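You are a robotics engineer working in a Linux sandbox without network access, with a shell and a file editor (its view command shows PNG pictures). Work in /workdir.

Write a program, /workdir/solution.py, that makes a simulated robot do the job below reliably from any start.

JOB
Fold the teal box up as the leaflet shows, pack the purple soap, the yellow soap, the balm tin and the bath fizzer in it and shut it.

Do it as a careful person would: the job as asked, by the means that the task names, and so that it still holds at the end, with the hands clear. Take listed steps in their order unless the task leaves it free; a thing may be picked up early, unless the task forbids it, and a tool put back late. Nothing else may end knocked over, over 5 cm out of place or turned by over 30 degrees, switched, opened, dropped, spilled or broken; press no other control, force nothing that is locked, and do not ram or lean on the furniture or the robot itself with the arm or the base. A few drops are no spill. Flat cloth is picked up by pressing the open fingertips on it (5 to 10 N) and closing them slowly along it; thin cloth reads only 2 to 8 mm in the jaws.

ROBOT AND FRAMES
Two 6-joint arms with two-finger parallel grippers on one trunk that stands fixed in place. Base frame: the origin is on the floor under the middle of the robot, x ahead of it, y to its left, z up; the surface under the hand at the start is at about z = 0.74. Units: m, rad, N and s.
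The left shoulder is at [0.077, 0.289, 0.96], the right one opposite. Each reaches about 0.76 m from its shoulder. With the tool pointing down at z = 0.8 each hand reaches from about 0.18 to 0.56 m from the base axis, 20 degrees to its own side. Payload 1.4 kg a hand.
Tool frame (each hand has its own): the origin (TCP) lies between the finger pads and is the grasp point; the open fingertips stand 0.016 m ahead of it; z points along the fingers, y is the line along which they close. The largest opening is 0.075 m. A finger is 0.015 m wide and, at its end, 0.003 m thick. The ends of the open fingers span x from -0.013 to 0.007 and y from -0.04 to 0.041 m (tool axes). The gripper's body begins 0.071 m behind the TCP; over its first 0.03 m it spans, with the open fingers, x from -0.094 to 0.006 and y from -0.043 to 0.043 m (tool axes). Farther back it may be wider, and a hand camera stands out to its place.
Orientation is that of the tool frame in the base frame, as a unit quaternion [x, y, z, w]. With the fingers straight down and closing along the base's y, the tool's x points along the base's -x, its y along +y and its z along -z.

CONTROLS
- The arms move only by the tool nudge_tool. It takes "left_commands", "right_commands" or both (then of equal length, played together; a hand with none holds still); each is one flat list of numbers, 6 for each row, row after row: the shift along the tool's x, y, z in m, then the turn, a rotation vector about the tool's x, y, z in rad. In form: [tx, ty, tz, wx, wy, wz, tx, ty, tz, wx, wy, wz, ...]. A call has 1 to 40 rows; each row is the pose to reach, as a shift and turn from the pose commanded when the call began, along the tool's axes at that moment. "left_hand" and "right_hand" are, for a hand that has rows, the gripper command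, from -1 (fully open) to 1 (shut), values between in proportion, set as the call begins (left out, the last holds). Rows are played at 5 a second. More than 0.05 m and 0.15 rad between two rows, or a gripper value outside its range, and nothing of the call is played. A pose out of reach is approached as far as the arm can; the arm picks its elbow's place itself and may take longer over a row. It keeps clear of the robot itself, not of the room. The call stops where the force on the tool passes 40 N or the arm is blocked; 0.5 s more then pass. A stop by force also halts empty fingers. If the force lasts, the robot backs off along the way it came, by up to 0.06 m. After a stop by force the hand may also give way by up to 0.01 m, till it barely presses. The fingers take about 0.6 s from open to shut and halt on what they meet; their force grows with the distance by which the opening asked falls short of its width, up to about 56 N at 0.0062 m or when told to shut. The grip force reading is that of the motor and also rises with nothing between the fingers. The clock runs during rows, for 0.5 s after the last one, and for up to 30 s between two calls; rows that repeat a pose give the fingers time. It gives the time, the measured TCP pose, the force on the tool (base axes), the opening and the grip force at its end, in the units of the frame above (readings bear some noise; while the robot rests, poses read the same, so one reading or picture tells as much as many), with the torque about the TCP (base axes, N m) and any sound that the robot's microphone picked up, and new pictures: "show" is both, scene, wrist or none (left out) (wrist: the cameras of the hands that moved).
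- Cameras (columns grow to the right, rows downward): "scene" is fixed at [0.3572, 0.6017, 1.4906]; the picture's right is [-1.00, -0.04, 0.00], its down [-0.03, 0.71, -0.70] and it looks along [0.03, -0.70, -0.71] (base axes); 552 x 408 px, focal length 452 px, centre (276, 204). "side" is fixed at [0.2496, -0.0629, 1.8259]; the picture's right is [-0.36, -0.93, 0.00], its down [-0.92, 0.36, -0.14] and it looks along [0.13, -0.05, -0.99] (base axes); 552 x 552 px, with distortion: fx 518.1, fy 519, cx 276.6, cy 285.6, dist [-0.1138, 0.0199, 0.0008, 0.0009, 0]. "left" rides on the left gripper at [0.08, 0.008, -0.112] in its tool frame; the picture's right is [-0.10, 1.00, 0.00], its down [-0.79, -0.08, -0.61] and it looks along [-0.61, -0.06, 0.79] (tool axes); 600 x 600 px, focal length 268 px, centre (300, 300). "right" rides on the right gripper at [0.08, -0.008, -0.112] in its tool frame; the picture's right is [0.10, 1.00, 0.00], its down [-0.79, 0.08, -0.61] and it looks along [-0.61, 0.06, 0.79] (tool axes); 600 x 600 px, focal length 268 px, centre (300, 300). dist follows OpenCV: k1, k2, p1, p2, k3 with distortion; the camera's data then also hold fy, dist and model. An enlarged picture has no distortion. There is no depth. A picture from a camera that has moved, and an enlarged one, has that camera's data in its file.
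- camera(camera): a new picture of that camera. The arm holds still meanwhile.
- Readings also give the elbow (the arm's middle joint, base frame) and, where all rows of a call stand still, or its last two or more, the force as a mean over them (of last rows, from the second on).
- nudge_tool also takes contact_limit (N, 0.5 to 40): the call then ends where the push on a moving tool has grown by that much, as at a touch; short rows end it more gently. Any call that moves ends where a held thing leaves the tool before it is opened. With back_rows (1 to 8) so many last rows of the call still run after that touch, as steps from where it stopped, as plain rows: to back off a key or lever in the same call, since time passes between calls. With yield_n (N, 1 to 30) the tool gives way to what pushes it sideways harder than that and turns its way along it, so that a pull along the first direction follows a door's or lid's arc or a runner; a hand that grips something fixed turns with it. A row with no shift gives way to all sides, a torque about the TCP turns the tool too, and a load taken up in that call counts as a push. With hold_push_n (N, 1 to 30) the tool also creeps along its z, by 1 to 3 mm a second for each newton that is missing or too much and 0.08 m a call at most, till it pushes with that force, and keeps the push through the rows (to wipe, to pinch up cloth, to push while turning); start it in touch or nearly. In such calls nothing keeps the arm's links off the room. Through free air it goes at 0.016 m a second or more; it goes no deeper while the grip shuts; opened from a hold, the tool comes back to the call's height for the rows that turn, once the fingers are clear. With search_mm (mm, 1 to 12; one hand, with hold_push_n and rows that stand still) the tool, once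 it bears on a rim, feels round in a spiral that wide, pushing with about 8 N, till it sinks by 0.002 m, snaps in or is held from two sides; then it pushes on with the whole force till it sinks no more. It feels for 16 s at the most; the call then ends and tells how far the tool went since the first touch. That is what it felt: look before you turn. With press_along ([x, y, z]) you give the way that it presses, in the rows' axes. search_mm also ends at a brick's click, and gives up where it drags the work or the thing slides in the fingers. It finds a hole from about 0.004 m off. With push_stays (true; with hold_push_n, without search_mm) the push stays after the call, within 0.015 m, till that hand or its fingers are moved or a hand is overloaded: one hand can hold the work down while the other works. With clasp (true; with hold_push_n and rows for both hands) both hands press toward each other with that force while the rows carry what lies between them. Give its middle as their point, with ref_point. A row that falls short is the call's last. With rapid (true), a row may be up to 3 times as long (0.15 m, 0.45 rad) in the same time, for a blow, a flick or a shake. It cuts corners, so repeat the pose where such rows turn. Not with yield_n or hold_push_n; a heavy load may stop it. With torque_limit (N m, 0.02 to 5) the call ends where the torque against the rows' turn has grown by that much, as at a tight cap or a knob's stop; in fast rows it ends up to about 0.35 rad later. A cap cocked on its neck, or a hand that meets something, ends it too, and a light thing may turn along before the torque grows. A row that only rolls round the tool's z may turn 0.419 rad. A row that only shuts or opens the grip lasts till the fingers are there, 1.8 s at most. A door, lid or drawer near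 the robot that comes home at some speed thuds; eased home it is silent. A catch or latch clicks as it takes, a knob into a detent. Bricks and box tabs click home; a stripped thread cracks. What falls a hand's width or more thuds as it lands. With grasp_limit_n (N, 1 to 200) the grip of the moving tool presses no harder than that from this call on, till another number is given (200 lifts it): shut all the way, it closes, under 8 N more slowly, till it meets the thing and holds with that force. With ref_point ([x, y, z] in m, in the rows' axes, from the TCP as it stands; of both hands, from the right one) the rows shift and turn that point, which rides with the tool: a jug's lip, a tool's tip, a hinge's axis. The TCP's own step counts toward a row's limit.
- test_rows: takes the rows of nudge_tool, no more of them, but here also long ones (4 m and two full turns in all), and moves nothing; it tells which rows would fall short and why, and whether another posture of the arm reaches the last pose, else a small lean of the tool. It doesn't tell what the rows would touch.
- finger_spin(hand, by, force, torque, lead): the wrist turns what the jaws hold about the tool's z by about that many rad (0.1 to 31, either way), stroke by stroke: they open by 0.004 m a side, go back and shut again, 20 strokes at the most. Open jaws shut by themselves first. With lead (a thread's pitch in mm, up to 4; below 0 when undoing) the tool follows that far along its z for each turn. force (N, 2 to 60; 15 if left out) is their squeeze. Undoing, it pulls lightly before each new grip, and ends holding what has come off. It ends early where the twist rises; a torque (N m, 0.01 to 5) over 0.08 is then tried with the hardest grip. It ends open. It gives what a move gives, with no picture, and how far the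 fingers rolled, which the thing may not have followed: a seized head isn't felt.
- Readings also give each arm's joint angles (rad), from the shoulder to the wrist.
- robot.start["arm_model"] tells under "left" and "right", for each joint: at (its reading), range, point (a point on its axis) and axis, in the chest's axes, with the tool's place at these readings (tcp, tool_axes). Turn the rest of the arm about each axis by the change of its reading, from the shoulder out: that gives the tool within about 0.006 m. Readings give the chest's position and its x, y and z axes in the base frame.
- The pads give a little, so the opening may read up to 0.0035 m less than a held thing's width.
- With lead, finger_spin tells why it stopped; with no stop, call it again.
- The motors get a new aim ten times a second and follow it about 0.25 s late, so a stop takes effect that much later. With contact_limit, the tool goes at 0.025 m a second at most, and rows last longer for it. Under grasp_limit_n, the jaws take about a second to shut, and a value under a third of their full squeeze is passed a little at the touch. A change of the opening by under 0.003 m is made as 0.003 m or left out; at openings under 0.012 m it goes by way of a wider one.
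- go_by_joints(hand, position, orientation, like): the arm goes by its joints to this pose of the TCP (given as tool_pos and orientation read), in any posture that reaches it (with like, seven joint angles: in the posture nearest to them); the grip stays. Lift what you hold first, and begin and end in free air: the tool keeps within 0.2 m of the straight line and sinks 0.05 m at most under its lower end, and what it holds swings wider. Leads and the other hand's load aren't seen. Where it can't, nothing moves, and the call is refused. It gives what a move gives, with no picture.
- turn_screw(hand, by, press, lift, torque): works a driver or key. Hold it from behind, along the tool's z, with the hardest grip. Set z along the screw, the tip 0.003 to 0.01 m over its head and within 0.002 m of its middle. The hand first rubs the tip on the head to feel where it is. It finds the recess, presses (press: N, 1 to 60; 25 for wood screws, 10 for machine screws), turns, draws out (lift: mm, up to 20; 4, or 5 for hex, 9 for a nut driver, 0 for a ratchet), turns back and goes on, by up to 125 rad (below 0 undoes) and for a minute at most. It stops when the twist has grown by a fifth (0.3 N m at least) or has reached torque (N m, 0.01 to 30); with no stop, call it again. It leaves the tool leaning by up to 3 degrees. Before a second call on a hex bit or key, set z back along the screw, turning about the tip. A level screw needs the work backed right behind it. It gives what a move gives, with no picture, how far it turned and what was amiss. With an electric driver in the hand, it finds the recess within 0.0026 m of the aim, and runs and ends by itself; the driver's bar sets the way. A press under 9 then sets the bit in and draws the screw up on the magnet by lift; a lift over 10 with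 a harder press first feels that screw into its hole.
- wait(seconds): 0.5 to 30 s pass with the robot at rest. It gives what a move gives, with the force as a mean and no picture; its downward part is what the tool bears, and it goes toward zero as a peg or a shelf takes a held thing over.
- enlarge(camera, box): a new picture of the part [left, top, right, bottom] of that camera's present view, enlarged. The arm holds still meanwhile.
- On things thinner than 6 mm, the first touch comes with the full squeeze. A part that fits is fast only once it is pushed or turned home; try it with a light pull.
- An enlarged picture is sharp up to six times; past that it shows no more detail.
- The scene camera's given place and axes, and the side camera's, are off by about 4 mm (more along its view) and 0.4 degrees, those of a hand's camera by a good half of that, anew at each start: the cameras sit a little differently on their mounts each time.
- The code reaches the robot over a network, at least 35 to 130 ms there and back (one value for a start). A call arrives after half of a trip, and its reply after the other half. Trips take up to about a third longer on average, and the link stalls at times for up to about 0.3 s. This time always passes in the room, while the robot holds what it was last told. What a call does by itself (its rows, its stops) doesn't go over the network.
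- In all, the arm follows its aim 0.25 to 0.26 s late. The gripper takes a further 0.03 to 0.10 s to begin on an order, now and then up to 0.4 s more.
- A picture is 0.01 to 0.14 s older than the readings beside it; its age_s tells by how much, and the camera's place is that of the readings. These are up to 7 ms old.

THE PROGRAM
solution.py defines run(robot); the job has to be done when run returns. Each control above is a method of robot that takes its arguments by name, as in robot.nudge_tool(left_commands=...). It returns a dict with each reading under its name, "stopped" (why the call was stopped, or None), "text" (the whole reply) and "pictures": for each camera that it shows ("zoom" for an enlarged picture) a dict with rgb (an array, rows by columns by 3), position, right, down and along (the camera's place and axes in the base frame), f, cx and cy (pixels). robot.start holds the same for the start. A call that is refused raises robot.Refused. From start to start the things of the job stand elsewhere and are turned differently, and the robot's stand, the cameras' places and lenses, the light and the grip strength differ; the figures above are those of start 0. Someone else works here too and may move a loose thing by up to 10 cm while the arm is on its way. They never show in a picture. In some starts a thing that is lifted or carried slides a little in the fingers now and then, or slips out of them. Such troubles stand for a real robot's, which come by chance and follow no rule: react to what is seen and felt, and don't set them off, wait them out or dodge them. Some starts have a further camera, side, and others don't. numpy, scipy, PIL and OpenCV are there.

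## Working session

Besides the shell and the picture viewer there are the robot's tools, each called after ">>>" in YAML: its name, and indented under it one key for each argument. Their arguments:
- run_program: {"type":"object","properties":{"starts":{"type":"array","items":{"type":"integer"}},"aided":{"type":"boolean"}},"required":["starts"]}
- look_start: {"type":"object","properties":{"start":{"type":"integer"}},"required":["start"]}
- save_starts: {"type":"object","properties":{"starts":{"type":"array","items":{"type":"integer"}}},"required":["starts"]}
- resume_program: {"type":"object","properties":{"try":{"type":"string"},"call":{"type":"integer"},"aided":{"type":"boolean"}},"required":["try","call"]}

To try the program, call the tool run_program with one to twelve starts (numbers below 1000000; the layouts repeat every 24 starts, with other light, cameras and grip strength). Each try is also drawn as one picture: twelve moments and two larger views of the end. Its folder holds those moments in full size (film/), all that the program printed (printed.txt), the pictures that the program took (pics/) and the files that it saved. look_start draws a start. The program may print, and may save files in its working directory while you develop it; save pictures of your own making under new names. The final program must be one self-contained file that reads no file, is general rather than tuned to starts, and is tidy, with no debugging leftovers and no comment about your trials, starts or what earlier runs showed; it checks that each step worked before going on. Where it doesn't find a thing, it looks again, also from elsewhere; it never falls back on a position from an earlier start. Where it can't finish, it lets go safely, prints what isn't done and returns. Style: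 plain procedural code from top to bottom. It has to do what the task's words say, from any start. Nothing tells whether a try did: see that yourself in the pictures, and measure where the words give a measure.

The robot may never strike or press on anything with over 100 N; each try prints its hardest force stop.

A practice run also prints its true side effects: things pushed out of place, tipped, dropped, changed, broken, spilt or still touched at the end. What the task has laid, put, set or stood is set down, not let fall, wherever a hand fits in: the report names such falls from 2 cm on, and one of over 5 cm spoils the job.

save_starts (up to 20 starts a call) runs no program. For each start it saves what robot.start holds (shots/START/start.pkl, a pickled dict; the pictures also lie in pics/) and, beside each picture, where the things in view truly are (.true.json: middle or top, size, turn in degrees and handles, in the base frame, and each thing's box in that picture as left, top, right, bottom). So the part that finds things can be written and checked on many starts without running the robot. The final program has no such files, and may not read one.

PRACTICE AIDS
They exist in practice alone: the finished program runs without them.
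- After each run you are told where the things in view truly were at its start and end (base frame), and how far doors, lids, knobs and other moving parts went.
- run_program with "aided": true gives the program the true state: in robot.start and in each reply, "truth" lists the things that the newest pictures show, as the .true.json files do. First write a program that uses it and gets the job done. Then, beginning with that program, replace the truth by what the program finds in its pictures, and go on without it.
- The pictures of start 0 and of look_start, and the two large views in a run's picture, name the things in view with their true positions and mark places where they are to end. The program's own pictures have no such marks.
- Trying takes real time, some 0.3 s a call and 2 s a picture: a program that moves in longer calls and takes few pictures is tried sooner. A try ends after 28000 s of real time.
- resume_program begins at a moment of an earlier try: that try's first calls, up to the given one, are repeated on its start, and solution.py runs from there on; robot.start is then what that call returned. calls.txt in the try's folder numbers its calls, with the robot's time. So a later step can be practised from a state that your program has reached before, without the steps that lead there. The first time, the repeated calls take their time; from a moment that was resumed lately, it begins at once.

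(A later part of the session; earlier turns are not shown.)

```bash
cd /workdir; cat src/b_see.py
```

```text
# ---------------------------------------------------------------- the box as a model
# Box frame: origin in the middle of the base, on the card's middle plane; x toward the lid, y to the left.

HALF = 0.00135  # half the card's thickness


def mirrored(points):
    return points + [(x, -y) for x, y in points[::-1]]


def panel(parent, point, axis, corners):
    """A panel of the flat blank (given in mm) with points along the edges of both its faces."""
    p = np.array(corners) / 1000
    if np.sum(p[:, 0] * np.roll(p[:, 1], -1) - p[:, 1] * np.roll(p[:, 0], -1)) < 0:
        p = p[::-1]
    rim, along = [], []
    for a, b in zip(p, np.roll(p, -1, 0)):
        length = np.linalg.norm(b - a)
        count = max(1, round(length / 0.005))
        for z in (HALF, -HALF):
            rim += [[*(a + (b - a) * (i + 0.5) / count), z] for i in range(count)]
            along += [[*((b - a) / length), 0]] * count
    grid = np.mgrid[-0.17:0.3:0.014, -0.133:0.135:0.014].reshape(2, -1).T
    face = [[*g, 0] for g in grid if cv2.pointPolygonTest(np.float32(p * 1000), tuple(g * 1000), False) > 0]
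    return SimpleNamespace(parent=parent, point=np.array([*point, 0]) / 1000, axis=np.array([*axis, 0.0]),
                           corners=p, rim=np.array(rim), along=np.array(along), face=np.array(face).reshape(-1, 3))


def blank():
    panels = {
        'base': panel(None, (0, 0), (1, 0), mirrored([(-76.5, 91.5), (76.5, 91.5)])),
        'front': panel('base', (-76.5, 0), (0, 1), mirrored([(-119.5, 92.5), (-76.5, 92.5)])),
        'top': panel('front', (-119.5, 0), (0, 1), mirrored([(-126.5, 92.5), (-119.5, 92.5)])),
        'inner': panel('top', (-126.5, 0), (0, 1), mirrored(
            [(-167.5, 33), (-170.3, 33), (-170.3, 67), (-167.5, 67), (-167.5, 85.5), (-126.5, 88.5)])),
        'back': panel('base', (76.5, 0), (0, -1), mirrored([(76.5, 91.5), (120.5, 91.5)])),
        'lid': panel('back', (120.5, 0), (0, -1), mirrored([(120.5, 88), (263.5, 88)])),
        'tuck': panel('lid', (263.5, 0), (0, -1), mirrored([(263.5, 82), (298.6, 70.5)]))}
    wall = [(-74.4, 91.5), (74.4, 91.5), (74.4, 134.4), (-74.4, 134.4)]
    ear = [(73.3, 95), (124, 95), (124, 123), (105, 132.8), (73.3, 132.8)]
    wing = [(126.5, 88), (127.5, 94), (132, 101), (142.5, 109), (164, 122), (243.6, 122), (257, 88)]
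    for h, s in SIGN.items():
        panels[h + ' side'] = panel('base', (0, 91.5 * s), (s, 0), [(x, s * y) for x, y in wall])
        panels[h + ' front ear'] = panel(h + ' side', (-73.3, 0), (0, 1), [(-x, s * y) for x, y in ear])
        panels[h + ' back ear'] = panel(h + ' side', (73.3, 0), (0, -1), [(x, s * y) for x, y in ear])
        panels[h + ' wing'] = panel('lid', (0, 88 * s), (s, 0), [(x, s * y) for x, y in wing])
    return panels


PANELS = blank()


def box_frame(place=None):
    x, y, yaw = S.place if place is None else place
    return pose(turn([0, 0, yaw]), [x, y, TABLE + HALF])


def panel_poses(place, folds):
    poses = {'base': box_frame(place)}
    for name, p in PANELS.items():
        if p.parent:
            R = turn(p.axis * np.radians(folds.get(name, 0)))
            poses[name] = poses[p.parent] @ pose(R, p.point - R @ p.point)
    return poses


# ---------------------------------------------------------------- pictures

GRIPPER = np.s_[380:, 105:525]  # the part of a hand camera's picture that shows the gripper's body


def make_view(h, picture):
    """A hand camera's picture, colour-balanced on the card and sorted into card, background and the rest."""
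    rgb = cv2.GaussianBlur(picture['rgb'].astype(np.float32), (0, 0), 0.7)
    total = rgb.sum(2) + 12
    card = ((rgb[..., 1] - rgb[..., 0]) / total > 0.12) & ((rgb[..., 2] - rgb[..., 0]) / total > 0.08)
    if h not in S.balance and card.sum() > 3000:
        S.balance[h] = np.float32([40, 80, 74] / np.median(rgb[card], 0))
    rgb *= S.balance.get(h, 1)
    red, green, blue = cv2.split(rgb)
    total = red + green + blue + 12
    teal = np.minimum(green - red, 1.3 * (blue - red)) / total
    clear = (teal < 0.03) & ((((red - blue) / total > 0.125) & (total > 100)) | (total > 260))
    clear[GRIPPER] = False
    given = pose(np.c_[picture['right'], picture['down'], picture['along']], picture['position'])
    return SimpleNamespace(hand=h, rgb=rgb, red=red, teal=teal, clear=np.float32(clear),
                           vote=np.float32(teal > 0.1) - clear, f=picture['f'],
                           centre=np.array([picture['cx'], picture['cy']]), q=link_joints(h),
                           mount=np.linalg.inv(reading(h)) @ given, error=np.zeros(6))


def take_views(hands=HANDS):
    return [make_view(h, S.robot.camera(camera=h)['pictures'][h]) for h in hands]


def camera_pose(view, calibration=None):
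    c = S.calibration[view.hand] if calibration is None else calibration
    return nudged(true_pose(view.hand, view.q, c) @ pose(turn(c[12:]), c[9:12]) @ view.mount, view.error)


def nudged(C, e):
    return pose(turn(e[3:]) @ C[:3, :3], C[:3, 3] + e[:3])


def project(view, C, points):
    d = (points - C[:3, 3]) @ C[:3, :3]
    return d[..., :2] / np.maximum(d[..., 2:], 0.001) * view.f + view.centre


def lookup(image, uv):
    u, v = np.float32(uv[..., 0] - 0.5), np.float32(uv[..., 1] - 0.5)
    return cv2.remap(image, u, v, cv2.INTER_LINEAR, borderMode=cv2.BORDER_CONSTANT)


def in_front(corners, near=0.02):
    """The part of a polygon, in camera axes, that lies in front of the camera."""
    if corners[:, 2].min() >= near:
        return corners
    kept = []
    for a, b in zip(corners, np.roll(corners, -1, 0)):
        if a[2] >= near:
            kept.append(a)
        if (a[2] >= near) != (b[2] >= near):
            kept.append(a + (b - a) * (near - a[2]) / (b[2] - a[2]))
    return np.array(kept)


def silhouette(view, C, poses):
    mask = np.zeros(view.red.shape, np.uint8)
    inverse = np.linalg.inv(C)
    for name, M in poses.items():
        A = inverse @ M
        for z in (HALF, -HALF):
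            d = in_front(PANELS[name].corners @ A[:3, :2].T + z * A[:3, 2] + A[:3, 3])
            if len(d) > 2:
                uv = d[:, :2] / d[:, 2:] * view.f + view.centre - 0.5
                cv2.fillPoly(mask, [np.int32(np.round(uv * 16))], 1, shift=4)
    return mask


def find_edges(view, C, poses, reach):
    """For points on the model's outline: their panel, their place on it, the edge seen near by, its normal."""
    names = list(poses)
    which = np.concatenate([[i] * len(PANELS[n].rim) for i, n in enumerate(names)])
    local = np.concatenate([PANELS[n].rim for n in names])
    points = np.concatenate([apply(poses[n], PANELS[n].rim) for n in names])
    twins = np.concatenate([apply(poses[n], PANELS[n].rim * [1, 1, -1]) for n in names])
    along = np.concatenate([PANELS[n].along @ poses[n][:3, :3].T for n in names])
    uv = project(view, C, points)
    t = project(view, C, points + 0.001 * along) - uv
    normal = np.c_[t[:, 1], -t[:, 0]] / (np.linalg.norm(t, axis=1, keepdims=True) + 1e-12)
    mask = silhouette(view, C, poses)
    size = np.array(mask.shape[::-1])

    def covered(distance):
        q = np.clip(uv + distance * normal, 0, size - 1).astype(int)
        return mask[q[:, 1], q[:, 0]] > 0

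    normal[covered(2) & ~covered(-2)] *= -1
    keep = covered(-2) & ~covered(2) & ~covered(5) & ~covered(8) & (uv > 4).all(1) & (uv < size - 4).all(1)
    keep &= ((points - C[:3, 3]) @ C[:3, 2] > 0.03) & (((project(view, C, twins) - uv) * normal).sum(1) <= 0)
    which, local, uv, normal = which[keep], local[keep], uv[keep], normal[keep]
    if not keep.any():
        return which, local, uv, normal
    s = np.arange(-reach - 9, reach + 5)
    line = uv[:, None] + s[None, :, None] * normal[:, None]
    teal, clear, red = (lookup(image, line) for image in (view.teal, view.clear, view.red))
    k = np.arange(9, len(s) - 4)
    good = (np.max([teal[:, k - d] for d in (2, 3, 5, 7, 9)], 0) > 0.1) & (clear[:, k - 3] < 0.5)
    good &= (clear[:, k + 3] > 0.5) & (clear[:, k + 4] > 0.5)
    rise = np.pad(red[:, 2:] - red[:, :-2], ((0, 0), (1, 1)))
    score = good * rise[:, k] * np.exp(-0.5 * (s[k] / (reach + 1)) ** 2)
    row, best = np.arange(len(uv)), k[score.argmax(1)]
    a, b, c = rise[row, best - 1], rise[row, best], rise[row, best + 1]
    offset = s[best] + np.clip(0.5 * (a - c) / np.minimum(a - 2 * b + c, -1e-3), -1, 1)
    found = score.max(1) > 5
    return which[found], local[found], (uv + offset[:, None] * normal)[found], normal[found]


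def pose_stack(state, hinges):
    folds = {**S.folds, **dict(zip(hinges, np.degrees(state[3:])))}
    return panel_poses(state[:3], folds)


def fit(views, hinges=(), spread=(0.01, 0.01, 0.06), calibrate=None, reaches=(20, 14, 9, 6, 4, 3)):
    """Fit the box's place, the given hinges and, if a prior is given, the arms' calibration to the outline."""
    n = 3 + len(hinges)
    x = np.concatenate([S.place, np.radians([S.folds[k] for k in hinges]), *S.calibration.values(),
                        np.zeros(6 * len(views))])
    sigma = np.concatenate([spread, np.full(len(hinges), 0.15), *[calibrate or [1e-7] * 15] * 2,
                            ([0.0012] * 3 + [0.004] * 3) * len(views)])
    start = x.copy()
    for view in views:
        view.error = np.zeros(6)
    for reach in reaches:
        poses = pose_stack(x[:n], hinges)
        edges = [find_edges(view, camera_pose(view), poses, reach) for view in views]
        for _ in range(2):
            stacks = [np.array(list(pose_stack(x[:n] + d, hinges).values())) for d in [0, *1e-5 * np.eye(n)]]
            H, g = np.diag(sigma ** -2.0), (x - start) / sigma ** 2
            for i, (view, (which, local, uv, normal)) in enumerate(zip(views, edges)):
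                C = camera_pose(view)
                points = [np.einsum('nij,nj->ni', A[which, :3, :3], local) + A[which, :3, 3] for A in stacks]
                cameras = [nudged(C, d) for d in 1e-5 * np.eye(6)]
                columns = [*range(n), *range(n + 30 + 6 * i, n + 36 + 6 * i)]
                if calibrate:
                    cameras += [camera_pose(view, S.calibration[view.hand] + d) for d in 1e-5 * np.eye(15)]
                    columns += list(n + 15 * HANDS.index(view.hand) + np.arange(15))
                seen = [project(view, C, p) for p in points] + [project(view, D, points[0]) for D in cameras]
                misses = ((np.array(seen) - uv) * normal).sum(2)
                J, scale = (misses[1:] - misses[0]).T / 1e-5, max(0.7, reach / 4)
                weight = 1 / (scale ** 2 + misses[0] ** 2)
                H[np.ix_(columns, columns)] += J.T @ (J * weight[:, None])
                g[columns] += J.T @ (weight * misses[0])
                view.matches = int(np.sum(np.abs(misses[0]) < 1))
            x = x - np.linalg.solve(H, g)
            S.calibration = {h: x[n + 15 * i:n + 15 * i + 15] for i, h in enumerate(HANDS)}
            for i, view in enumerate(views):
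                view.error = x[n + 30 + 6 * i:n + 36 + 6 * i]
    S.place = x[:3]
    S.folds.update(zip(hinges, np.degrees(x[3:n])))


def agreement(views):
    """The share of the model's silhouette, as far as it isn't hidden, in which card is seen."""
    poses = panel_poses(S.place, S.folds)
    inside = [cv2.erode(silhouette(v, camera_pose(v), poses), np.ones((11, 11), np.uint8)) > 0 for v in views]
    votes = np.concatenate([cv2.medianBlur(np.uint8(v.vote + 1), 15)[mask] - 1.0 for v, mask in zip(views, inside)])
    return np.sum(votes > 0) / (np.sum(votes != 0) + 1)


def search_place(views, reach, swing):
    """Coarse search for the box's place round the one last known."""
    poses = panel_poses((0, 0, 0), S.folds)
    points = np.concatenate([apply(poses[n], PANELS[n].face) for n in PANELS])
    for step in (0.02, 0.006):
        shifts = np.mgrid[-reach:reach + 1e-6:step, -reach:reach + 1e-6:step].reshape(2, -1).T + S.place[:2]
        best = []
        for yaw in S.place[2] + np.arange(-swing, swing + 1e-6, 5 * step):
            trial = points @ turn([0, 0, yaw]).T + np.c_[shifts, np.zeros(len(shifts))][:, None]
            score = sum(lookup(v.vote, project(v, camera_pose(v), trial)).sum(1) for v in views)
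            best.append((score.max(), *shifts[score.argmax()], yaw))
        S.place = np.array(max(best)[1:])
        reach, swing = 0.024, 0.12


def cover(views, folds):
    """The pixels of card, less those of background, within the silhouette of the box folded like this."""
    poses = panel_poses(S.place, folds)
    return sum(np.sum(v.vote[silhouette(v, camera_pose(v), poses) > 0]) for v in views)


def search_folds(views, hinges):
    """Coarse search for the angles of these hinges, leaning to the expected ones."""
    expected = dict(S.folds)
    for name in list(hinges) * min(2, len(hinges)):
        S.folds[name] = max([expected[name], *range(0, 121, 6)],
                            key=lambda angle: cover(views, {**S.folds, name: angle}) - 1.5 * abs(angle - expected[name]))


def mask_things(view):
    """Take the things to pack and the inside of the tray out of a view, so that they aren't mistaken for the table."""
    shapes = [(THINGS[name].flat * [1.3, 1.4, 1]) @ turn([0, 0, yaw]).T + [x, y, TABLE]
              for name, (x, y, yaw) in S.things.items()]
    if S.folds['inner'] > 45:
        shapes.append(apply(box_frame(), outline(0.14, 0.17, 0.005, (0.022,))))
    inverse = np.linalg.inv(camera_pose(view))
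    for points in shapes:
        d = in_front(apply(inverse, np.r_[points, points - [0, 0, 0.02]]))
        if len(d) > 2:
            hull = cv2.convexHull(np.int32(d[:, :2] / d[:, 2:] * view.f + view.centre))
            cv2.fillConvexPoly(view.clear, hull, 0)
    view.vote = np.float32(view.teal > 0.1) - view.clear


def locate(views, hinges=()):
    """Update the box's place and these hinges from the views; False if the model doesn't match them."""
    place, folds = S.place, dict(S.folds)
    for view in views:
        mask_things(view)
    for reach, swing in ((0, 0), (0.06, 0.3), (0.16, 0.8)):
        S.place, S.folds = place, dict(folds)
        if reach:
            search_place(views, reach, swing)
        fit(views, reaches=(20, 14, 9))
        search_folds(views, hinges)
        fit(views, hinges, reaches=(14, 9, 6, 4, 3))
        if agreement(views) > 0.95 and sum(v.matches for v in views) > 60:
            return True
    S.place, S.folds = place, folds
    return False


def mount_error(views):
    """How far the camera is from its given place on the hand, judged by where it shows the open fingertips."""
    view = views[0]
    finger = np.mean([v.vote != 0 for v in views], 0) < 0.4
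    tips = []
    for u, v in project(view, view.mount, np.array([[0.006, 0.039, 0.016], [0.006, -0.039, 0.016]])).astype(int):
        rows, columns = np.nonzero(finger[v - 12:v + 25, u - 15:u + 15])
        if len(rows) < 60:
            return np.zeros(3)
        tips.append([u - 14.5 + np.average(columns, weights=np.clip(rows[30] + 1 - rows, 0, None)),
                     v - 11.5 + rows[:30].mean()])
    rays = np.c_[(tips - view.centre) / view.f, [1, 1]] @ view.mount[:3, :3].T
    rays /= rays[:, 2:]
    seen = view.mount[:3, 3] + rays.mean(0) * 0.078 / (rays[0, 1] - rays[1, 1])
    return np.clip([0.0046, -0.0002, 0.0113] - seen, -0.007, 0.007)


def calibrate(views):
    """Find the flat blank and, with it as the target, each arm's joint, base and camera errors."""
    S.place, S.folds = np.array([0.4, 0.0, 0.0]), {name: 0.0 for name in PANELS}
    S.calibration = {h: np.zeros(15) for h in HANDS}
    for h in HANDS:
        S.calibration[h][9:12] = mount_error([v for v in views if v.hand == h])
    search_place(views[:4], 0.2, 1.2)
    prior = [0.03] * 6 + [0.006] * 3 + [0.001] * 3 + [0.004] * 3
    fit(views, spread=(0.03, 0.03, 0.2), calibrate=prior, reaches=(45, 35, 25, 18, 12, 8, 5, 4, 3))
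    return all(agreement([v]) > 0.9 for v in views) and np.median([v.matches for v in views]) > 60
```

```bash
cd /workdir; cat src/bb_things.py src/c_box.py
```

```text
# ---------------------------------------------------------------- the things to pack, in pictures

def outline(length, width, radius, heights):
    """Points round a thing with rounded corners, at these heights above its foot."""
    points = []
    for angle in np.arange(7.5, 360, 15):
        way = np.array(cos_sin(angle))
        points += [[*(np.sign(way) * [length / 2 - radius, width / 2 - radius] + radius * way), z] for z in heights]
    return np.array(points)


SOAP = SimpleNamespace(width=0.042, length=0.066, flat=outline(0.0635, 0.0395, 0.004, (0.002, 0.021)))
SOAP_ON_EDGE = outline(0.0635, 0.02, 0.003, (0.002, 0.04))
THINGS = {'purple soap': SOAP, 'yellow soap': SOAP,
          'balm tin': SimpleNamespace(width=0.043, length=None, flat=outline(0.043, 0.043, 0.0215, (0.02,))),
          'bath fizzer': SimpleNamespace(width=0.046, length=None, flat=outline(0.045, 0.045, 0.0225, (0.002, 0.023)))}
WAYS = np.array(cos_sin(np.arange(0, 360, 15)))


def colour_masks(view):
    """Where each thing's colour is in a view, and where there is bare table or card."""
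    logs = np.log(view.rgb + 4)
    red, blue = logs[..., 0] - logs[..., 1], logs[..., 2] - logs[..., 1]
    green = view.rgb[..., 1]
    wood = (red > 0.1) & (red < 0.33) & (blue < -0.28) & (blue > -0.65) & (green > 30)
    card = view.teal > 0.08
    light = np.float32(wood * green + card * 1.3 * green)
    light = (cv2.blur(light, (91, 91)) + 1) / (cv2.blur(np.float32(wood | card), (91, 91)) + 0.01)
    return {'purple soap': (blue > 0.1) & (red > 0.08),
            'yellow soap': (blue < -0.78) & (green > 0.5 * light),
            'balm tin': (blue > -0.27) & (np.abs(red - 0.04) < 0.13) & (green > light),
            'bath fizzer': (red > 0.25) & (blue > -0.22) & (blue < 0.1) & (green > 0.4 * light),
            'wood': wood, 'ground': wood | card}


def on_level(view, C, uv, z):
    """The point at this height that a pixel shows."""
    ray = C[:3, :3] @ [*(uv - view.centre) / view.f, 1]
    return C[:3, 3] + ray * (z - C[2, 3]) / min(ray[2], -0.01)


def fit_shape(view, C, shape, hull):
    """The place (x, y, yaw) at which the shape has this outline in the view, the misfit and a pixel's size there."""
    start = on_level(view, C, hull.mean(0), TABLE + 0.015)
    scale = (start - C[:3, 3]) @ C[:3, 2] / view.f
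    target = (hull @ WAYS).max(0)

    def misses(x):
        points = shape @ turn([0, 0, x[2]]).T + [x[0], x[1], TABLE]
        return scale * ((project(view, C, points) @ WAYS).max(0) - target)

    x = min(([*start[:2], yaw] for yaw in np.arange(0, 3.1, 0.26)), key=lambda x: np.std(misses(x)))
    for _ in range(4):
        J = np.array([(misses(x + d) - misses(x)) / 1e-4 for d in 1e-4 * np.eye(3)]).T
        x = x - np.linalg.solve(J.T @ J + 1e-5 * np.eye(3), J.T @ misses(x))
    return x, np.sqrt(np.mean(misses(x) ** 2)), scale


def spot_things(views):
    """The best sighting of each thing that lies in full view on the table or the card."""
    best = {}
    for view in views:
        C, masks = camera_pose(view), colour_masks(view)
        for name in THINGS:
            mask = cv2.morphologyEx(np.uint8(masks[name]), cv2.MORPH_CLOSE, np.ones((5, 5), np.uint8))
            for contour in cv2.findContours(mask, cv2.RETR_EXTERNAL, cv2.CHAIN_APPROX_SIMPLE)[0]:
                hull = cv2.convexHull(contour)
                if not 100 < cv2.contourArea(hull) < 30000 or hull.min() < 2 or hull.max() > len(mask) - 3:
                    continue
                hull = hull[:, 0] + 0.5
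                for shape in [THINGS[name].flat] + [SOAP_ON_EDGE] * (THINGS[name] is SOAP):
                    place, misfit, scale = fit_shape(view, C, shape, hull)
                    ring = hull[(hull @ WAYS).argmax(0)] + WAYS.T * 0.007 / scale
                    free = lookup(np.float32(masks['ground']), ring[None]).mean()
                    doubt = misfit + 2 * scale + 0.008 * (1 - free) + 0.001 * (shape is SOAP_ON_EDGE)
                    if misfit < 0.0023 and free > 0.75 and 0.1 < place[0] < 0.8 and doubt < best.get(name, [1])[0]:
                        best[name] = doubt, place
                        S.on_edge[name] = shape is SOAP_ON_EDGE
    return {name: place for name, (_, place) in best.items()}


# ---------------------------------------------------------------- looking round and backing off

OPEN, SHUT = 0.075, 0.0


def own_side(h, M):
    """A pose given for the left hand, mirrored if the hand is the right one."""
    flip = np.diag([1.0, SIGN[h], 1.0, 1.0])
    return flip @ M @ flip


def home(h):
    return own_side(h, pose(DOWN, [0.30, 0.14, 0.95]))


def aside(h):
    return own_side(h, pose(DOWN, [0.30, 0.25, 0.95]))


def go_home(hands=HANDS):
    move({h: home(h) for h in hands}, {h: OPEN for h in hands}, by_joints=True, grasp_limit_n=200)
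    for h in S.adrift & set(hands):
        regain(h)


def rise(hands, height):
    """Lift the fingertips straight up to a height above the table."""
    move({h: shifted(aimed(h), [0, 0, max(0.0, TABLE + height - apply(aimed(h), TIP)[2])]) for h in hands})


def back_off():
    """Let go of whatever is held and take both hands up and home."""
    for _ in range(3):
        try:
            relax(*HANDS)
            move({}, {h: min(OPEN, jaws(h) + 0.014) for h in HANDS}, linger=2, grasp_limit_n=200)
            rise(HANDS, 0.1)
            return go_home()
        except Failed:
            pass


def persist(step, *args, tries=4):
    """Do a step; where it fails, back off and try again."""
    for left in range(tries - 1, -1, -1):
        try:
            return step(*args)
        except Failed as failure:
            LOG('!!FAILED', step.__name__, [a for a in args if isinstance(a, str)], failure)
            if not left:
                raise
            back_off()


def views_from(R, place):
    """Pictures from both hands, the left one at this pose and the right one opposite."""
    move({h: own_side(h, pose(R, place)) for h in HANDS}, {h: OPEN for h in HANDS}, by_joints=True, linger=1)
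    return take_views()


def find_blank():
    """Look at the flat box in postures like those of the work, calibrate on it and note the things in view."""
    S.balance = {}
    views = [view for R, place in (
        (DOWN, (0.30, 0.14, 0.95)), (DOWN, (0.27, 0.13, 0.86)), (DOWN, (0.42, 0.13, 0.86)),
        (Rz(-90) @ DOWN, (0.38, 0.16, 0.86)), (Rx(-40) @ Rz(-90) @ DOWN, (0.40, 0.15, 0.86)),
        (Rx(-45) @ DOWN, (0.36, 0.15, 0.84)), (Ry(-30) @ DOWN, (0.38, 0.13, 0.93)),
        (Rz(25) @ DOWN, (0.31, 0.14, 0.88))) for view in views_from(R, place)]
    if not calibrate(views):
        raise Failed('the flat box was not found')
    S.things = spot_things(views)


def find_box(*hinges):
    """Measure the box and these hinges from above, and from elsewhere if it isn't seen there."""
    for R, place in ((DOWN, (0.30, 0.14, 0.95)), (Rz(-50) @ DOWN, (0.33, 0.22, 0.95)),
                     (Ry(-25) @ DOWN, (0.34, 0.18, 0.97))):
        if locate(views_from(R, place), hinges):
            LOG('found', S.place, {k: round(S.folds[k]) for k in hinges})
            return
    raise Failed('the box was not found')


def look(h, *hinges):
    """Measure the box from where a hand hovers, and make sure that it still lies where the hand expects it."""
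    place = S.place
    if not locate(take_views([h]), hinges):
        raise Failed('the box was lost from sight')
    if np.linalg.norm((S.place - place) * [1, 1, 0.15]) > 0.025:
        raise Failed('the box has been moved')


# ---------------------------------------------------------------- hands on the box

def spot(x, y, R):
    """A place on the flat card for the shut fingertips, with the hand's orientation, in the box frame."""
    return pose(R, [x, y, HALF + 0.0015] - R @ TIP)


def pin(h, place, height=0.0, force=0.0):
    """The aim for a hand above such a place, or pressing on it."""
    return pressing(h, shifted(box_frame() @ place, [0, 0, height]), [0, 0, -force])


def hinge(name, along=0.0):
    """A crease's frame: x along it, y toward the flat flap's edge, z out of the inner face of its parent."""
    p = PANELS[name]
    axes = np.c_[p.axis, np.cross([0, 0, 1], p.axis), [0, 0, 1]]
    return panel_poses(S.place, S.folds)[p.parent] @ pose(axes, p.point + along * p.axis)


def at_hinge(h, F, camera, lean, place, outward=0.0, force=(0, 0)):
    """The aim for a hand that closes across the crease F, leans outward and has its camera toward `camera` degrees.

    The point this far outward from between the fingertips is put at `place`, (y, z) in F, and presses with `force`."""
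    flip = 1 if F[:2, 0] @ cos_sin(camera) < 0 else -1
    R = Rx(-lean) @ Rz(90 - 90 * flip) @ DOWN
    point = TIP + [0, flip * outward, 0]
    return pressing(h, F @ pose(R, [0, *place] - R @ point), F[:3, :3] @ [0, *force], point)


def in_hinge(h, F, outward=0.0):
    """Where the point this far outward from between the fingertips is, as (y, z) in F."""
    M = np.linalg.inv(F) @ where(h)
    return apply(M, TIP + [0, np.sign(M[1, 1]) * outward, 0])[1:]


def on_wall(h, name, along, camera, lean):
    """The fingers round a flap that stands up."""
    return at_hinge(h, hinge(name, along), camera, lean, polar(0.019, S.folds[name]))


def grip_wall(h, M, force):
    """Come down to this pose round a flap and grip it."""
    move({h: shifted(M, [0, 0, 0.06])}, {h: 0.034}, by_joints=True)
    move({h: M}, step=0.02)
    move({}, {h: SHUT}, linger=4, grasp_limit_n=force)
    LOG('gripped', jaws(h))
    if not 0.001 < jaws(h) < 0.014:
        raise Failed('the card is not between the fingers')


def let_go(h):
    move({}, {h: 0.034}, linger=1, grasp_limit_n=200)
    rise([h], 0.085)


# ---------------------------------------------------------------- placing the box

FLAT_PLACE = np.array([0.385, 0.065, 0.0])  # the front toward the robot
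TURNED_PLACE = np.array([0.375, -0.055, np.pi / 2])  # the front to the right, the lid to the left
TURNED = Rz(-90)  # from the base's axes to those of the turned box
CAMERA, BODY = np.array([0.1, 0.0, -0.112]), np.array([-0.094, 0.0, -0.09])  # the hand's outermost points


def slide_blank(goal):
    """Press on the flat blank with both hands and slide it."""
    start = S.place
    spots = {h: [0.04, 0, HALF + 0.001] + turn([0, 0, -start[2] / 2]) @ [0, 0.085 * SIGN[h], 0] for h in HANDS}

    def on_blank(h, place, height, force=0, drag=0):
        R = own_side(h, pose(Rx(-15) @ Rz(-30) @ DOWN, 0))[:3, :3]
        tip = apply(box_frame(place), spots[h] + [0, 0, height])
        return pressing(h, pose(R, tip - R @ TIP), drag * np.clip(felt(h), -4, 4) * [1, 1, 0] - [0, 0, force])

    move({h: on_blank(h, start, 0.06) for h in HANDS}, {h: SHUT for h in HANDS}, by_joints=True)
    move({h: [on_blank(h, start, 0.01), on_blank(h, start, 0), on_blank(h, start, 0, 5)] for h in HANDS}, step=0.012)
    for t in (0.15, 0.35, 0.55, 0.78, 1, 1):
        move({h: on_blank(h, start + (goal - start) * [t * t, t, t], 0, 5, 1) for h in HANDS}, step=0.012)
    move({h: [on_blank(h, goal, 0.002), on_blank(h, goal, 0.06)] for h in HANDS})
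    S.place = goal


def drag_box(goal, walls):
    """Take the box by the handiest of these walls and drag it."""
    shifts = [box_frame(S.place + t * (goal - S.place)) @ np.linalg.inv(box_frame()) for t in np.linspace(0, 1, 7)]

    def ease(h, M):
        return min(reach_margin(h, M), reach_margin(h, shifted(M, [0, 0, 0.06])), 60 + 500 * SIGN[h] * M[1, 3],
                   1000 * (apply(M, [CAMERA, BODY])[:, 0].min() - 0.17))

    grips = [(h, on_wall(h, name, 0, np.degrees(S.place[2]) + camera, lean)) for h in HANDS for name in walls
             for camera in ((90, 270) if name == 'front' else (0, 180)) for lean in (0, -8)]
    h, grip = max(grips, key=lambda g: min(ease(g[0], T @ g[1]) for T in shifts))
    LOG('drag', h, grip[:3, 3], min(ease(h, T @ grip) for T in shifts))
    move({OTHER[h]: aside(OTHER[h])}, by_joints=True)
    grip_wall(h, grip, 15)
    move({h: [T @ grip for T in shifts]}, step=0.02, linger=1)
    push_along(h, [shifts[-1] @ grip], 2)
    S.place = goal
    let_go(h)


def place_box(goal, slack, *hinges, about=0.0):
    """Measure the box and these hinges; bring it to the goal if it is off by more than the slack at x = `about`."""
    for _ in range(4):
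        find_box(*hinges)
        off = apply(box_frame() - box_frame(goal), [about, 0, 0]) + [0, 0, 0.15 * (S.place - goal)[2]]
        if np.linalg.norm(off) < slack:
            return
        walls = [name for name in ('left side', 'right side') if S.folds[name] > 45]
        if walls:
            drag_box(goal, ['front'] if S.folds['inner'] > 80 else walls)
        else:
            slide_blank(goal)
    raise Failed('the box could not be brought into reach')
```

```bash
cd /workdir; cat src/d_fold.py
```

```text
# ---------------------------------------------------------------- folding a flap

def crease(name, width, along, camera):
    """Break the crease of a flap that lies flat.

    One fingertip holds the card down inside the crease. The other is squeezed on the flap's edge and rolls it up,
    briskly, because it creeps off so thin an edge."""
    def astride(gap, roll, height=0.0, force=(0, 0), share=0.0):
        span = gap + 0.004
        place = [width - 0.068, HALF + height] + share * polar(span, roll)
        return at_hinge(h, hinge(name, along), camera, -roll, place, (share - 0.5) * span, force)

    h = 'left'
    move({'right': aside('right'), h: pose(Rz(camera - 180) @ DOWN, (0.36, 0.14, 0.91))}, by_joints=True)
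    move({h: astride(OPEN, -2, 0.06)}, by_joints=True)
    look(h)
    move({h: astride(OPEN, -2, 0.008)}, step=0.02)
    settle({h: astride(OPEN, -2, 0.008)})
    move({h: [astride(OPEN, -2, 0, (0, -n), 0.5) for n in (0, 8, 22)]}, step=0.01, linger=1)
    move({h: astride(0.066, -2, 0, (0, -22), 0.5)}, {h: 0.035}, linger=4, grasp_limit_n=16)
    LOG('squeezed', name, jaws(h), S.reply[h + '_finger_force'], in_hinge(h, hinge(name, along), jaws(h) / 2))
    move({h: [astride(jaws(h) - 0.005 * t, 620 * width * t - 2, 0, (-7, -25)) for t in (0.25, 0.5, 0.75, 1)]}, step=0.047)
    LOG('rolled', jaws(h), S.reply[h + '_finger_force'], TRUE(h, name))
    move({h: astride(0.064, 10, 0, (0, -8))}, step=0.014)
    move({h: astride(0.07, 2, 0.002)}, {h: OPEN}, step=0.012, grasp_limit_n=200)
    move({h: astride(OPEN, -2, 0.06)})
    LOG('creased', TRUE(h, name))
    S.folds[name] = 15


def fold_over(h, name, width, along, camera, hold, far, seconds):
    """Take a creased flap up by its edge, fold it to `far` degrees and keep it there; it springs back to over half."""
    g, F, gap, start = OTHER[h], hinge(name, along), 0.026, S.folds[name]
    edge, top = polar(width, start)
    past, height = polar(0.68 * width, min(110, far - 10))
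    level, flex = np.clip(top - 0.014, 0, height), -0.003

    def finger(y, z, force=(0, 0)):
        return at_hinge(h, F, camera, 14, (y, z), gap / 2, force)

    def fingertip():
        return in_hinge(h, F, gap / 2)

    def on_edge(angle):
        """The fingertip rises with the edge, so that their friction helps it along and doesn't jam it."""
        y, z = polar(width, angle)
        return finger(y - 0.004, min(z - top + level, height), (-6, np.interp(angle, [15, 35, 55, 75], [0, 2, 2, 1])))

    move({h: finger(edge + 0.011, 0.06), g: pin(g, hold, 0.07)}, {h: gap, g: SHUT}, by_joints=True)
    move({h: [finger(edge + 0.011, level + 0.012), finger(edge + 0.01, level)], g: [pin(g, hold, 0.012), pin(g, hold)]},
         step=0.018)
    move({h: finger(edge + 0.009, level, (0, 0 if level else -1.5)), g: pin(g, hold, 0, 26)}, step=0.012, linger=1)
    if not level:
        move({h: finger(edge - 0.002, 0, (-4, -1.5))}, step=0.01, linger=1)
        LOG('at edge', name, fingertip() - [edge, level], felt(h).round(1), TRUE(h, name))
        flex = np.clip(fingertip()[0] - edge, -0.009, 0.003)
    F = shifted(F, flex * F[:3, 1])
    if start < 50:
        move({h: [on_edge(angle) for angle in np.linspace(start, 75, 7)]}, step=0.006)
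        LOG('lifted', fingertip(), felt(h).round(1), TRUE(h, name))
        if not -0.8 * width < fingertip()[0] < 0.45 * width:
            raise Failed(f'the {name} does not come up')
    for force in np.arange(5 if start < 50 else 2, 10.5):  # in small steps, lest the soft arm leap over the flap
        move({h: finger(max(past, min(0, fingertip()[0] - 0.004)), height, (-force, 0))}, step=0.012)
        LOG('pushed', force, fingertip(), felt(h).round(1), TRUE(h, name))
        if fingertip()[0] < past + 0.001:
            break
    if not -0.8 * width < fingertip()[0] < past + 0.004:
        raise Failed(f'the {name} does not go over')
    y, z = fingertip()
    radius, force = np.hypot(y, z), max(4.5, -0.9 * felt(h) @ F[:3, 1])
    move({h: [finger(*polar(radius, a), polar(force, a + 90)) for a in np.linspace(np.degrees(np.arctan2(z, y)), far, 5)[1:]]},
         step=0.01)
    LOG('far', TRUE(h, name), fingertip(), felt(h).round(1))
    pause(seconds)
    S.folds[name] = 0.57 * far
    clear = polar(width, S.folds[name])[0] + 0.014
    move({h: [finger(*polar(radius, a)) for a in np.linspace(far, S.folds[name], 4)[1:]] + [finger(clear, height), finger(clear, 0.06)],
          g: [pin(g, hold, 0, 26)] * 3 + [pin(g, hold), pin(g, hold, 0.05)]}, step=0.02)
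    seen = locate(take_views(), [name])
    LOG('set', name, seen, S.folds[name], S.place, TRUE(h, name))
    if not seen:
        find_box(name)


# ---------------------------------------------------------------- the sides and their ears

def on_base(h):
    """Where a hand holds the base down, out of the other hand's way."""
    return own_side(h, spot(0, 0.058, Rx(-22) @ DOWN))


def crease_side(h):
    name = h + ' side'
    place_box(FLAT_PLACE, 0.02, name)
    if S.folds[name] < 10:
        crease(name, 0.043, -0.02 if h == 'left' else 0.03, 180)


def fold_side(h):
    name = h + ' side'
    place_box(FLAT_PLACE, 0.035, name)
    if S.folds[name] < 7:
        crease_side(h)
        find_box(name)
    fold_over(h, name, 0.043, 0, 180, on_base(OTHER[h]), 142, 8)
    if S.folds[name] < 68:
        raise Failed(f'the {name} does not stay up')


def ear_pose(h, end, angle, force=0.0, clear=0.0, height=0.0):
    """The shut fingertips low against the outer face of an ear at this angle; `end` is -1 in front and 1 behind."""
    c, s = cos_sin(angle)
    out, inward = np.array([end * c, -s, 0]), np.array([-end * s, -c, 0])
    place = [end * 0.0733, 0.0925, 0.012 + height] + 0.037 * out - (HALF + 0.005 + clear) * inward
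    roll = np.interp(angle, [0, 60], [-122, -135]) if end < 0 else np.interp(angle, [0, 90], [-50, 20])
    R = Rx(-np.interp(angle, [30, 110], [28, 14])) @ Rz(roll) @ DOWN
    B = box_frame()
    return pressing(h, B @ own_side(h, pose(R, place - R @ TIP)), B[:3, :3] @ (force * inward * [1, SIGN[h], 1]))


def fold_ears(h):
    """Push a side's ears in, far enough for them to stay across the box."""
    g, ears = OTHER[h], {1: h + ' back ear', -1: h + ' front ear'}
    place_box(FLAT_PLACE, 0.025, h + ' side', *ears.values())
    hold = on_base(g)
    move({g: pin(g, hold, 0.07)}, {g: SHUT, h: SHUT}, by_joints=True)
    move({g: [pin(g, hold, 0.015), pin(g, hold), pin(g, hold, 0, 15)]}, step=0.015)
    for end in [end for end, name in ears.items() if S.folds[name] < 72]:
        move({h: ear_pose(h, end, 0, 0, 0.02, 0.06)}, by_joints=True)
        move({h: ear_pose(h, end, 0, 0, 0.02)}, step=0.02)
        move({h: [ear_pose(h, end, angle, np.interp(angle, [0, 25, 55], [1, 2.5, 1]))
                  for angle in (0, 12, 25, 40, 55, 70, 85, 100, 115, 138 if end > 0 else 145)]}, step=0.016)
        pause(4)
        move({h: [ear_pose(h, end, angle, 0, 0.003) for angle in (115, 95, 75)]
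              + [ear_pose(h, end, 65, 0, 0.008, 0.06)]}, step=0.02)
        S.folds[ears[end]] = 85
    move({g: [pin(g, hold), pin(g, hold, 0.07)]}, step=0.02)
    find_box(h + ' side', *ears.values())
    ALL('ears')
    if min(S.folds[name] for name in ears.values()) < 65:
        raise Failed(f'the {h} ears do not stay in')


# ---------------------------------------------------------------- the front wall

BEHIND_FRONT = spot(0.0315, 0.012, TURNED @ Rx(-28) @ DOWN)  # where the left hand holds the base of the turned box


def front(lean, place, outward=0.0, force=(0, 0)):
    """The right hand's aim at the front crease of the turned box."""
    return at_hinge('right', hinge('front'), 180, lean, place, outward, force)


def crease_front():
    """Hold the front wall down and tip the box up over it until the crease between them gives."""
    place_box(TURNED_PLACE, 0.013, 'left side', 'right side', 'front')
    if S.folds['front'] > 7:
        return
    F, hold = hinge('front'), spot(-0.0915, 0.008, TURNED @ Rx(30) @ DOWN)
    move({'right': pin('right', hold, 0.07)}, {'right': SHUT}, by_joints=True)
    grip_wall('left', on_wall('left', 'left side', 0.04, 90, 90 - S.folds['left side']), 14)
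    move({'right': [pin('right', hold, 0.012), pin('right', hold), pin('right', hold, 0, 18)]}, step=0.015)
    grip = aimed('left')

    def tipped(angle, force=0):
        G = F @ pose(Rx(-angle), 0) @ np.linalg.inv(F)
        upright = pose(Ry(0.85 * angle * np.sign(F[:3, 0] @ grip[:3, 1])), 0)
        return pressing('left', G @ grip @ upright, force * G[:3, 2])

    move({'left': [tipped(a, n) for a, n in ((10, 1.5), (20, 3), (28, 3.5), (36, 3))]}, step=0.012)
    pause(2)
    LOG('tipped', TRUE('right', 'front wall'))
    move({'left': [tipped(a) for a in (30, 20, 12)]}, step=0.015)
    move({'left': [tipped(a) for a in (9, 6, 3, 0)],
          'right': [pin('right', hold, 0, 3)] + [pin('right', hold, z) for z in (0.004, 0.01, 0.07)]}, step=0.015)
    let_go('left')
    S.folds['front'] = 10
    find_box('front')
    if S.folds['front'] < 6:
        raise Failed('the front wall could not be creased')


def crease_top():
    """Lift the front flap, grip it down to the wall's top and bend it there by lowering the wall again."""
    place_box(TURNED_PLACE, 0.025, 'front', 'top')
    if S.folds['top'] > 14:
        return
    gap = 0.04

    def at_top(angle, lean, lift=0.0):
        return front(lean, polar(0.044, angle), force=polar(lift, angle + 90))

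    move({'right': front(35, (0.106, 0.05), gap / 2), 'left': pin('left', BEHIND_FRONT, 0.07)},
         {'right': gap, 'left': SHUT}, by_joints=True)
    move({'right': [front(35, (0.104, 0.012), gap / 2), front(35, (0.102, 0.001), gap / 2)],
          'left': [pin('left', BEHIND_FRONT, 0.012), pin('left', BEHIND_FRONT)]}, step=0.018)
    move({'right': front(35, (0.084, 0.001), gap / 2, (-1, 0)), 'left': pin('left', BEHIND_FRONT, 0, 18)}, step=0.012)
    move({'right': [front(35, polar(r, a), gap / 2, polar(2, a + 90)) for r, a in ((0.072, 10), (0.058, 28), (0.046, 48))]},
         step=0.014)
    move({'right': at_top(55, 35, 2)}, {'right': 0.016}, step=0.008)
    move({}, {'right': SHUT}, linger=3, grasp_limit_n=50)
    LOG('gripped', jaws('right'), TRUE('right', *FRONT), in_hinge('right', hinge('front')))
    if jaws('right') < 0.001:
        raise Failed('the front flap is not between the fingers')
    move({'right': [at_top(55, lean, lift) for lean, lift in ((22, -1), (10, -3), (0, -4), (-8, -3))]}, step=0.014, linger=2)
    LOG('bent', TRUE('right', *FRONT))
    move({'right': [at_top(42, -10, -2), at_top(26, -12, -3), at_top(12, -14, -4), at_top(5, -15, -6)]}, step=0.01)
    pause(4)
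    LOG('bent', TRUE('right', *FRONT))
    move({'right': [at_top(20, -8), at_top(40, -10, 1), at_top(60, -13, 3), at_top(30, 10)]}, step=0.012)
    move({}, {'right': gap}, linger=2, grasp_limit_n=200)
    move({'right': front(10, (0.05, 0.1)), 'left': [pin('left', BEHIND_FRONT), pin('left', BEHIND_FRONT, 0.07)]}, step=0.025)
    S.folds.update(front=20, top=50)
    find_box('front', 'top')
    ALL('top')
    if S.folds['front'] + S.folds['top'] < 45:
        raise Failed('the top of the front wall could not be creased')


def leading(gap, lean, place, force=(0, 0)):
    """The right hand's aim with its inner fingertip at this place."""
    return front(lean, place, -gap / 2 - 0.002, force)


def roll_front():
    """With the inner finger, push the front wall up, its flap over the ears and the inner wall down behind them.

    The flap takes the ears along as it presses the sides upright; easing off lets them spring back to the wall."""
    gap = 0.05
    move({'right': leading(gap, 10, (0.075, 0.09)), 'left': pin('left', BEHIND_FRONT, 0.07)},
         {'right': gap, 'left': SHUT}, by_joints=True)
    move({'right': [leading(gap, 10, (0.07, z)) for z in (0.06, 0.035, 0.022)],
          'left': [pin('left', BEHIND_FRONT, 0.012), pin('left', BEHIND_FRONT), pin('left', BEHIND_FRONT, 0, 18)]}, step=0.015)
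    move({'right': [leading(gap, 10, polar(0.045, angle), polar(n, angle + 90))
                    for angle, n in ((28, 0), (45, 2), (62, 3), (80, 3.5))]}, step=0.012)
    TELL('up')
    push_along('right', [leading(gap, 10, place) for place in ((-0.004, 0.05), (-0.016, 0.054), (-0.028, 0.052))], 6, 0.008)
    TELL('over')
    move({'right': [leading(gap, 5, (-0.029, 0.047), (0, -7)), leading(gap, 0, (-0.029, 0.041), (0, -10))]}, step=0.006, linger=1)
    TELL('flat')
    for ease in (0.044, 0.047, 0.05, 0.05):
        if in_hinge('right', hinge('front'))[1] < 0.03:
            break
        move({'right': leading(gap, 0, (-0.029, ease), (-1, -0.5))}, step=0.008, linger=3)
        TELL('eased')
        move({'right': [leading(gap, 0, (-0.03, z), (0, -n)) for z, n in ((0.04, 8), (0.036, 15))]}, step=0.006, linger=2)
        TELL('bent')
    push_along('right', [leading(gap, 0, (-0.032, z)) for z in (0.02, 0.01, 0.002)], 12, 0.008)
    move({'right': leading(gap, 0, (-0.029, 0), (2.5, -8))}, step=0.006, linger=1)
    TELL('down')
    floor = in_hinge('right', hinge('front'))[1]
    if floor > 0.014:
        raise Failed('the inner wall does not go down')
    move({'right': leading(gap, 0, (-0.027, floor + 0.007), (3, 1))}, step=0.008, linger=1)
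    return floor


def seat_front(floor):
    """Pinch the inner wall upright, then ease the grip and push: the sliding fingers take the tabs into their slots."""
    middle = -0.005
    for height in (0.007, 0.013, 0.01, 0.007, 0.013, 0.01):
        move({'right': front(0, (middle, floor + height))}, {'right': SHUT}, linger=5, grasp_limit_n=200)
        TELL('pinched')
        if jaws('right') < 0.006:
            raise Failed('the inner wall is not between the fingers')
        if jaws('right') < 0.0105:
            move({}, {'right': SHUT}, linger=5, grasp_limit_n=14)
            move({'right': front(0, in_hinge('right', hinge('front')), force=(0, -21))}, step=0.004, linger=2)
            TELL(('seat', S.reply['right_finger_force']))
            relax('right')
        if S.clicks:
            return
        middle = in_hinge('right', hinge('front'))[0]
        move({}, {'right': jaws('right') + 0.006}, linger=1, grasp_limit_n=200)
        move({'right': front(0, (middle, floor + 0.012))}, step=0.012)


def press_front():
    """Press the latched wall home from above."""
    middle = in_hinge('right', hinge('front'))[0]
    move({}, {'right': 0.022}, linger=1, grasp_limit_n=200)
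    move({'right': front(0, (middle, 0.056))}, step=0.02)
    move({}, {'right': SHUT}, linger=2)
    settle({'right': front(0, (middle - 0.001, 0.054))})
    move({'right': [front(0, (middle - 0.001, 0.044), force=(0, -n)) for n in (0, 8, 16, 24)]}, step=0.008, linger=2)
    TELL('pressed')
    move({'right': [front(0, (middle - 0.001, 0.047)), front(0, (middle, 0.1))]}, step=0.02)


def lock_front():
    place_box(TURNED_PLACE, 0.025, 'front', 'top', 'inner')
    S.folds.update(front=50, top=52, inner=25)
    floor = roll_front()
    S.clicks = 0
    seat_front(floor)
    press_front()
    move({'left': [pin('left', BEHIND_FRONT), pin('left', BEHIND_FRONT, 0.09)]}, step=0.02)
    S.folds.update({name: 90 for h in HANDS for name in ('front', 'top', 'inner', h + ' side', h + ' front ear')})
    find_box('front')
    if S.folds['front'] < 78:
        raise Failed('the front wall does not stay up')
```

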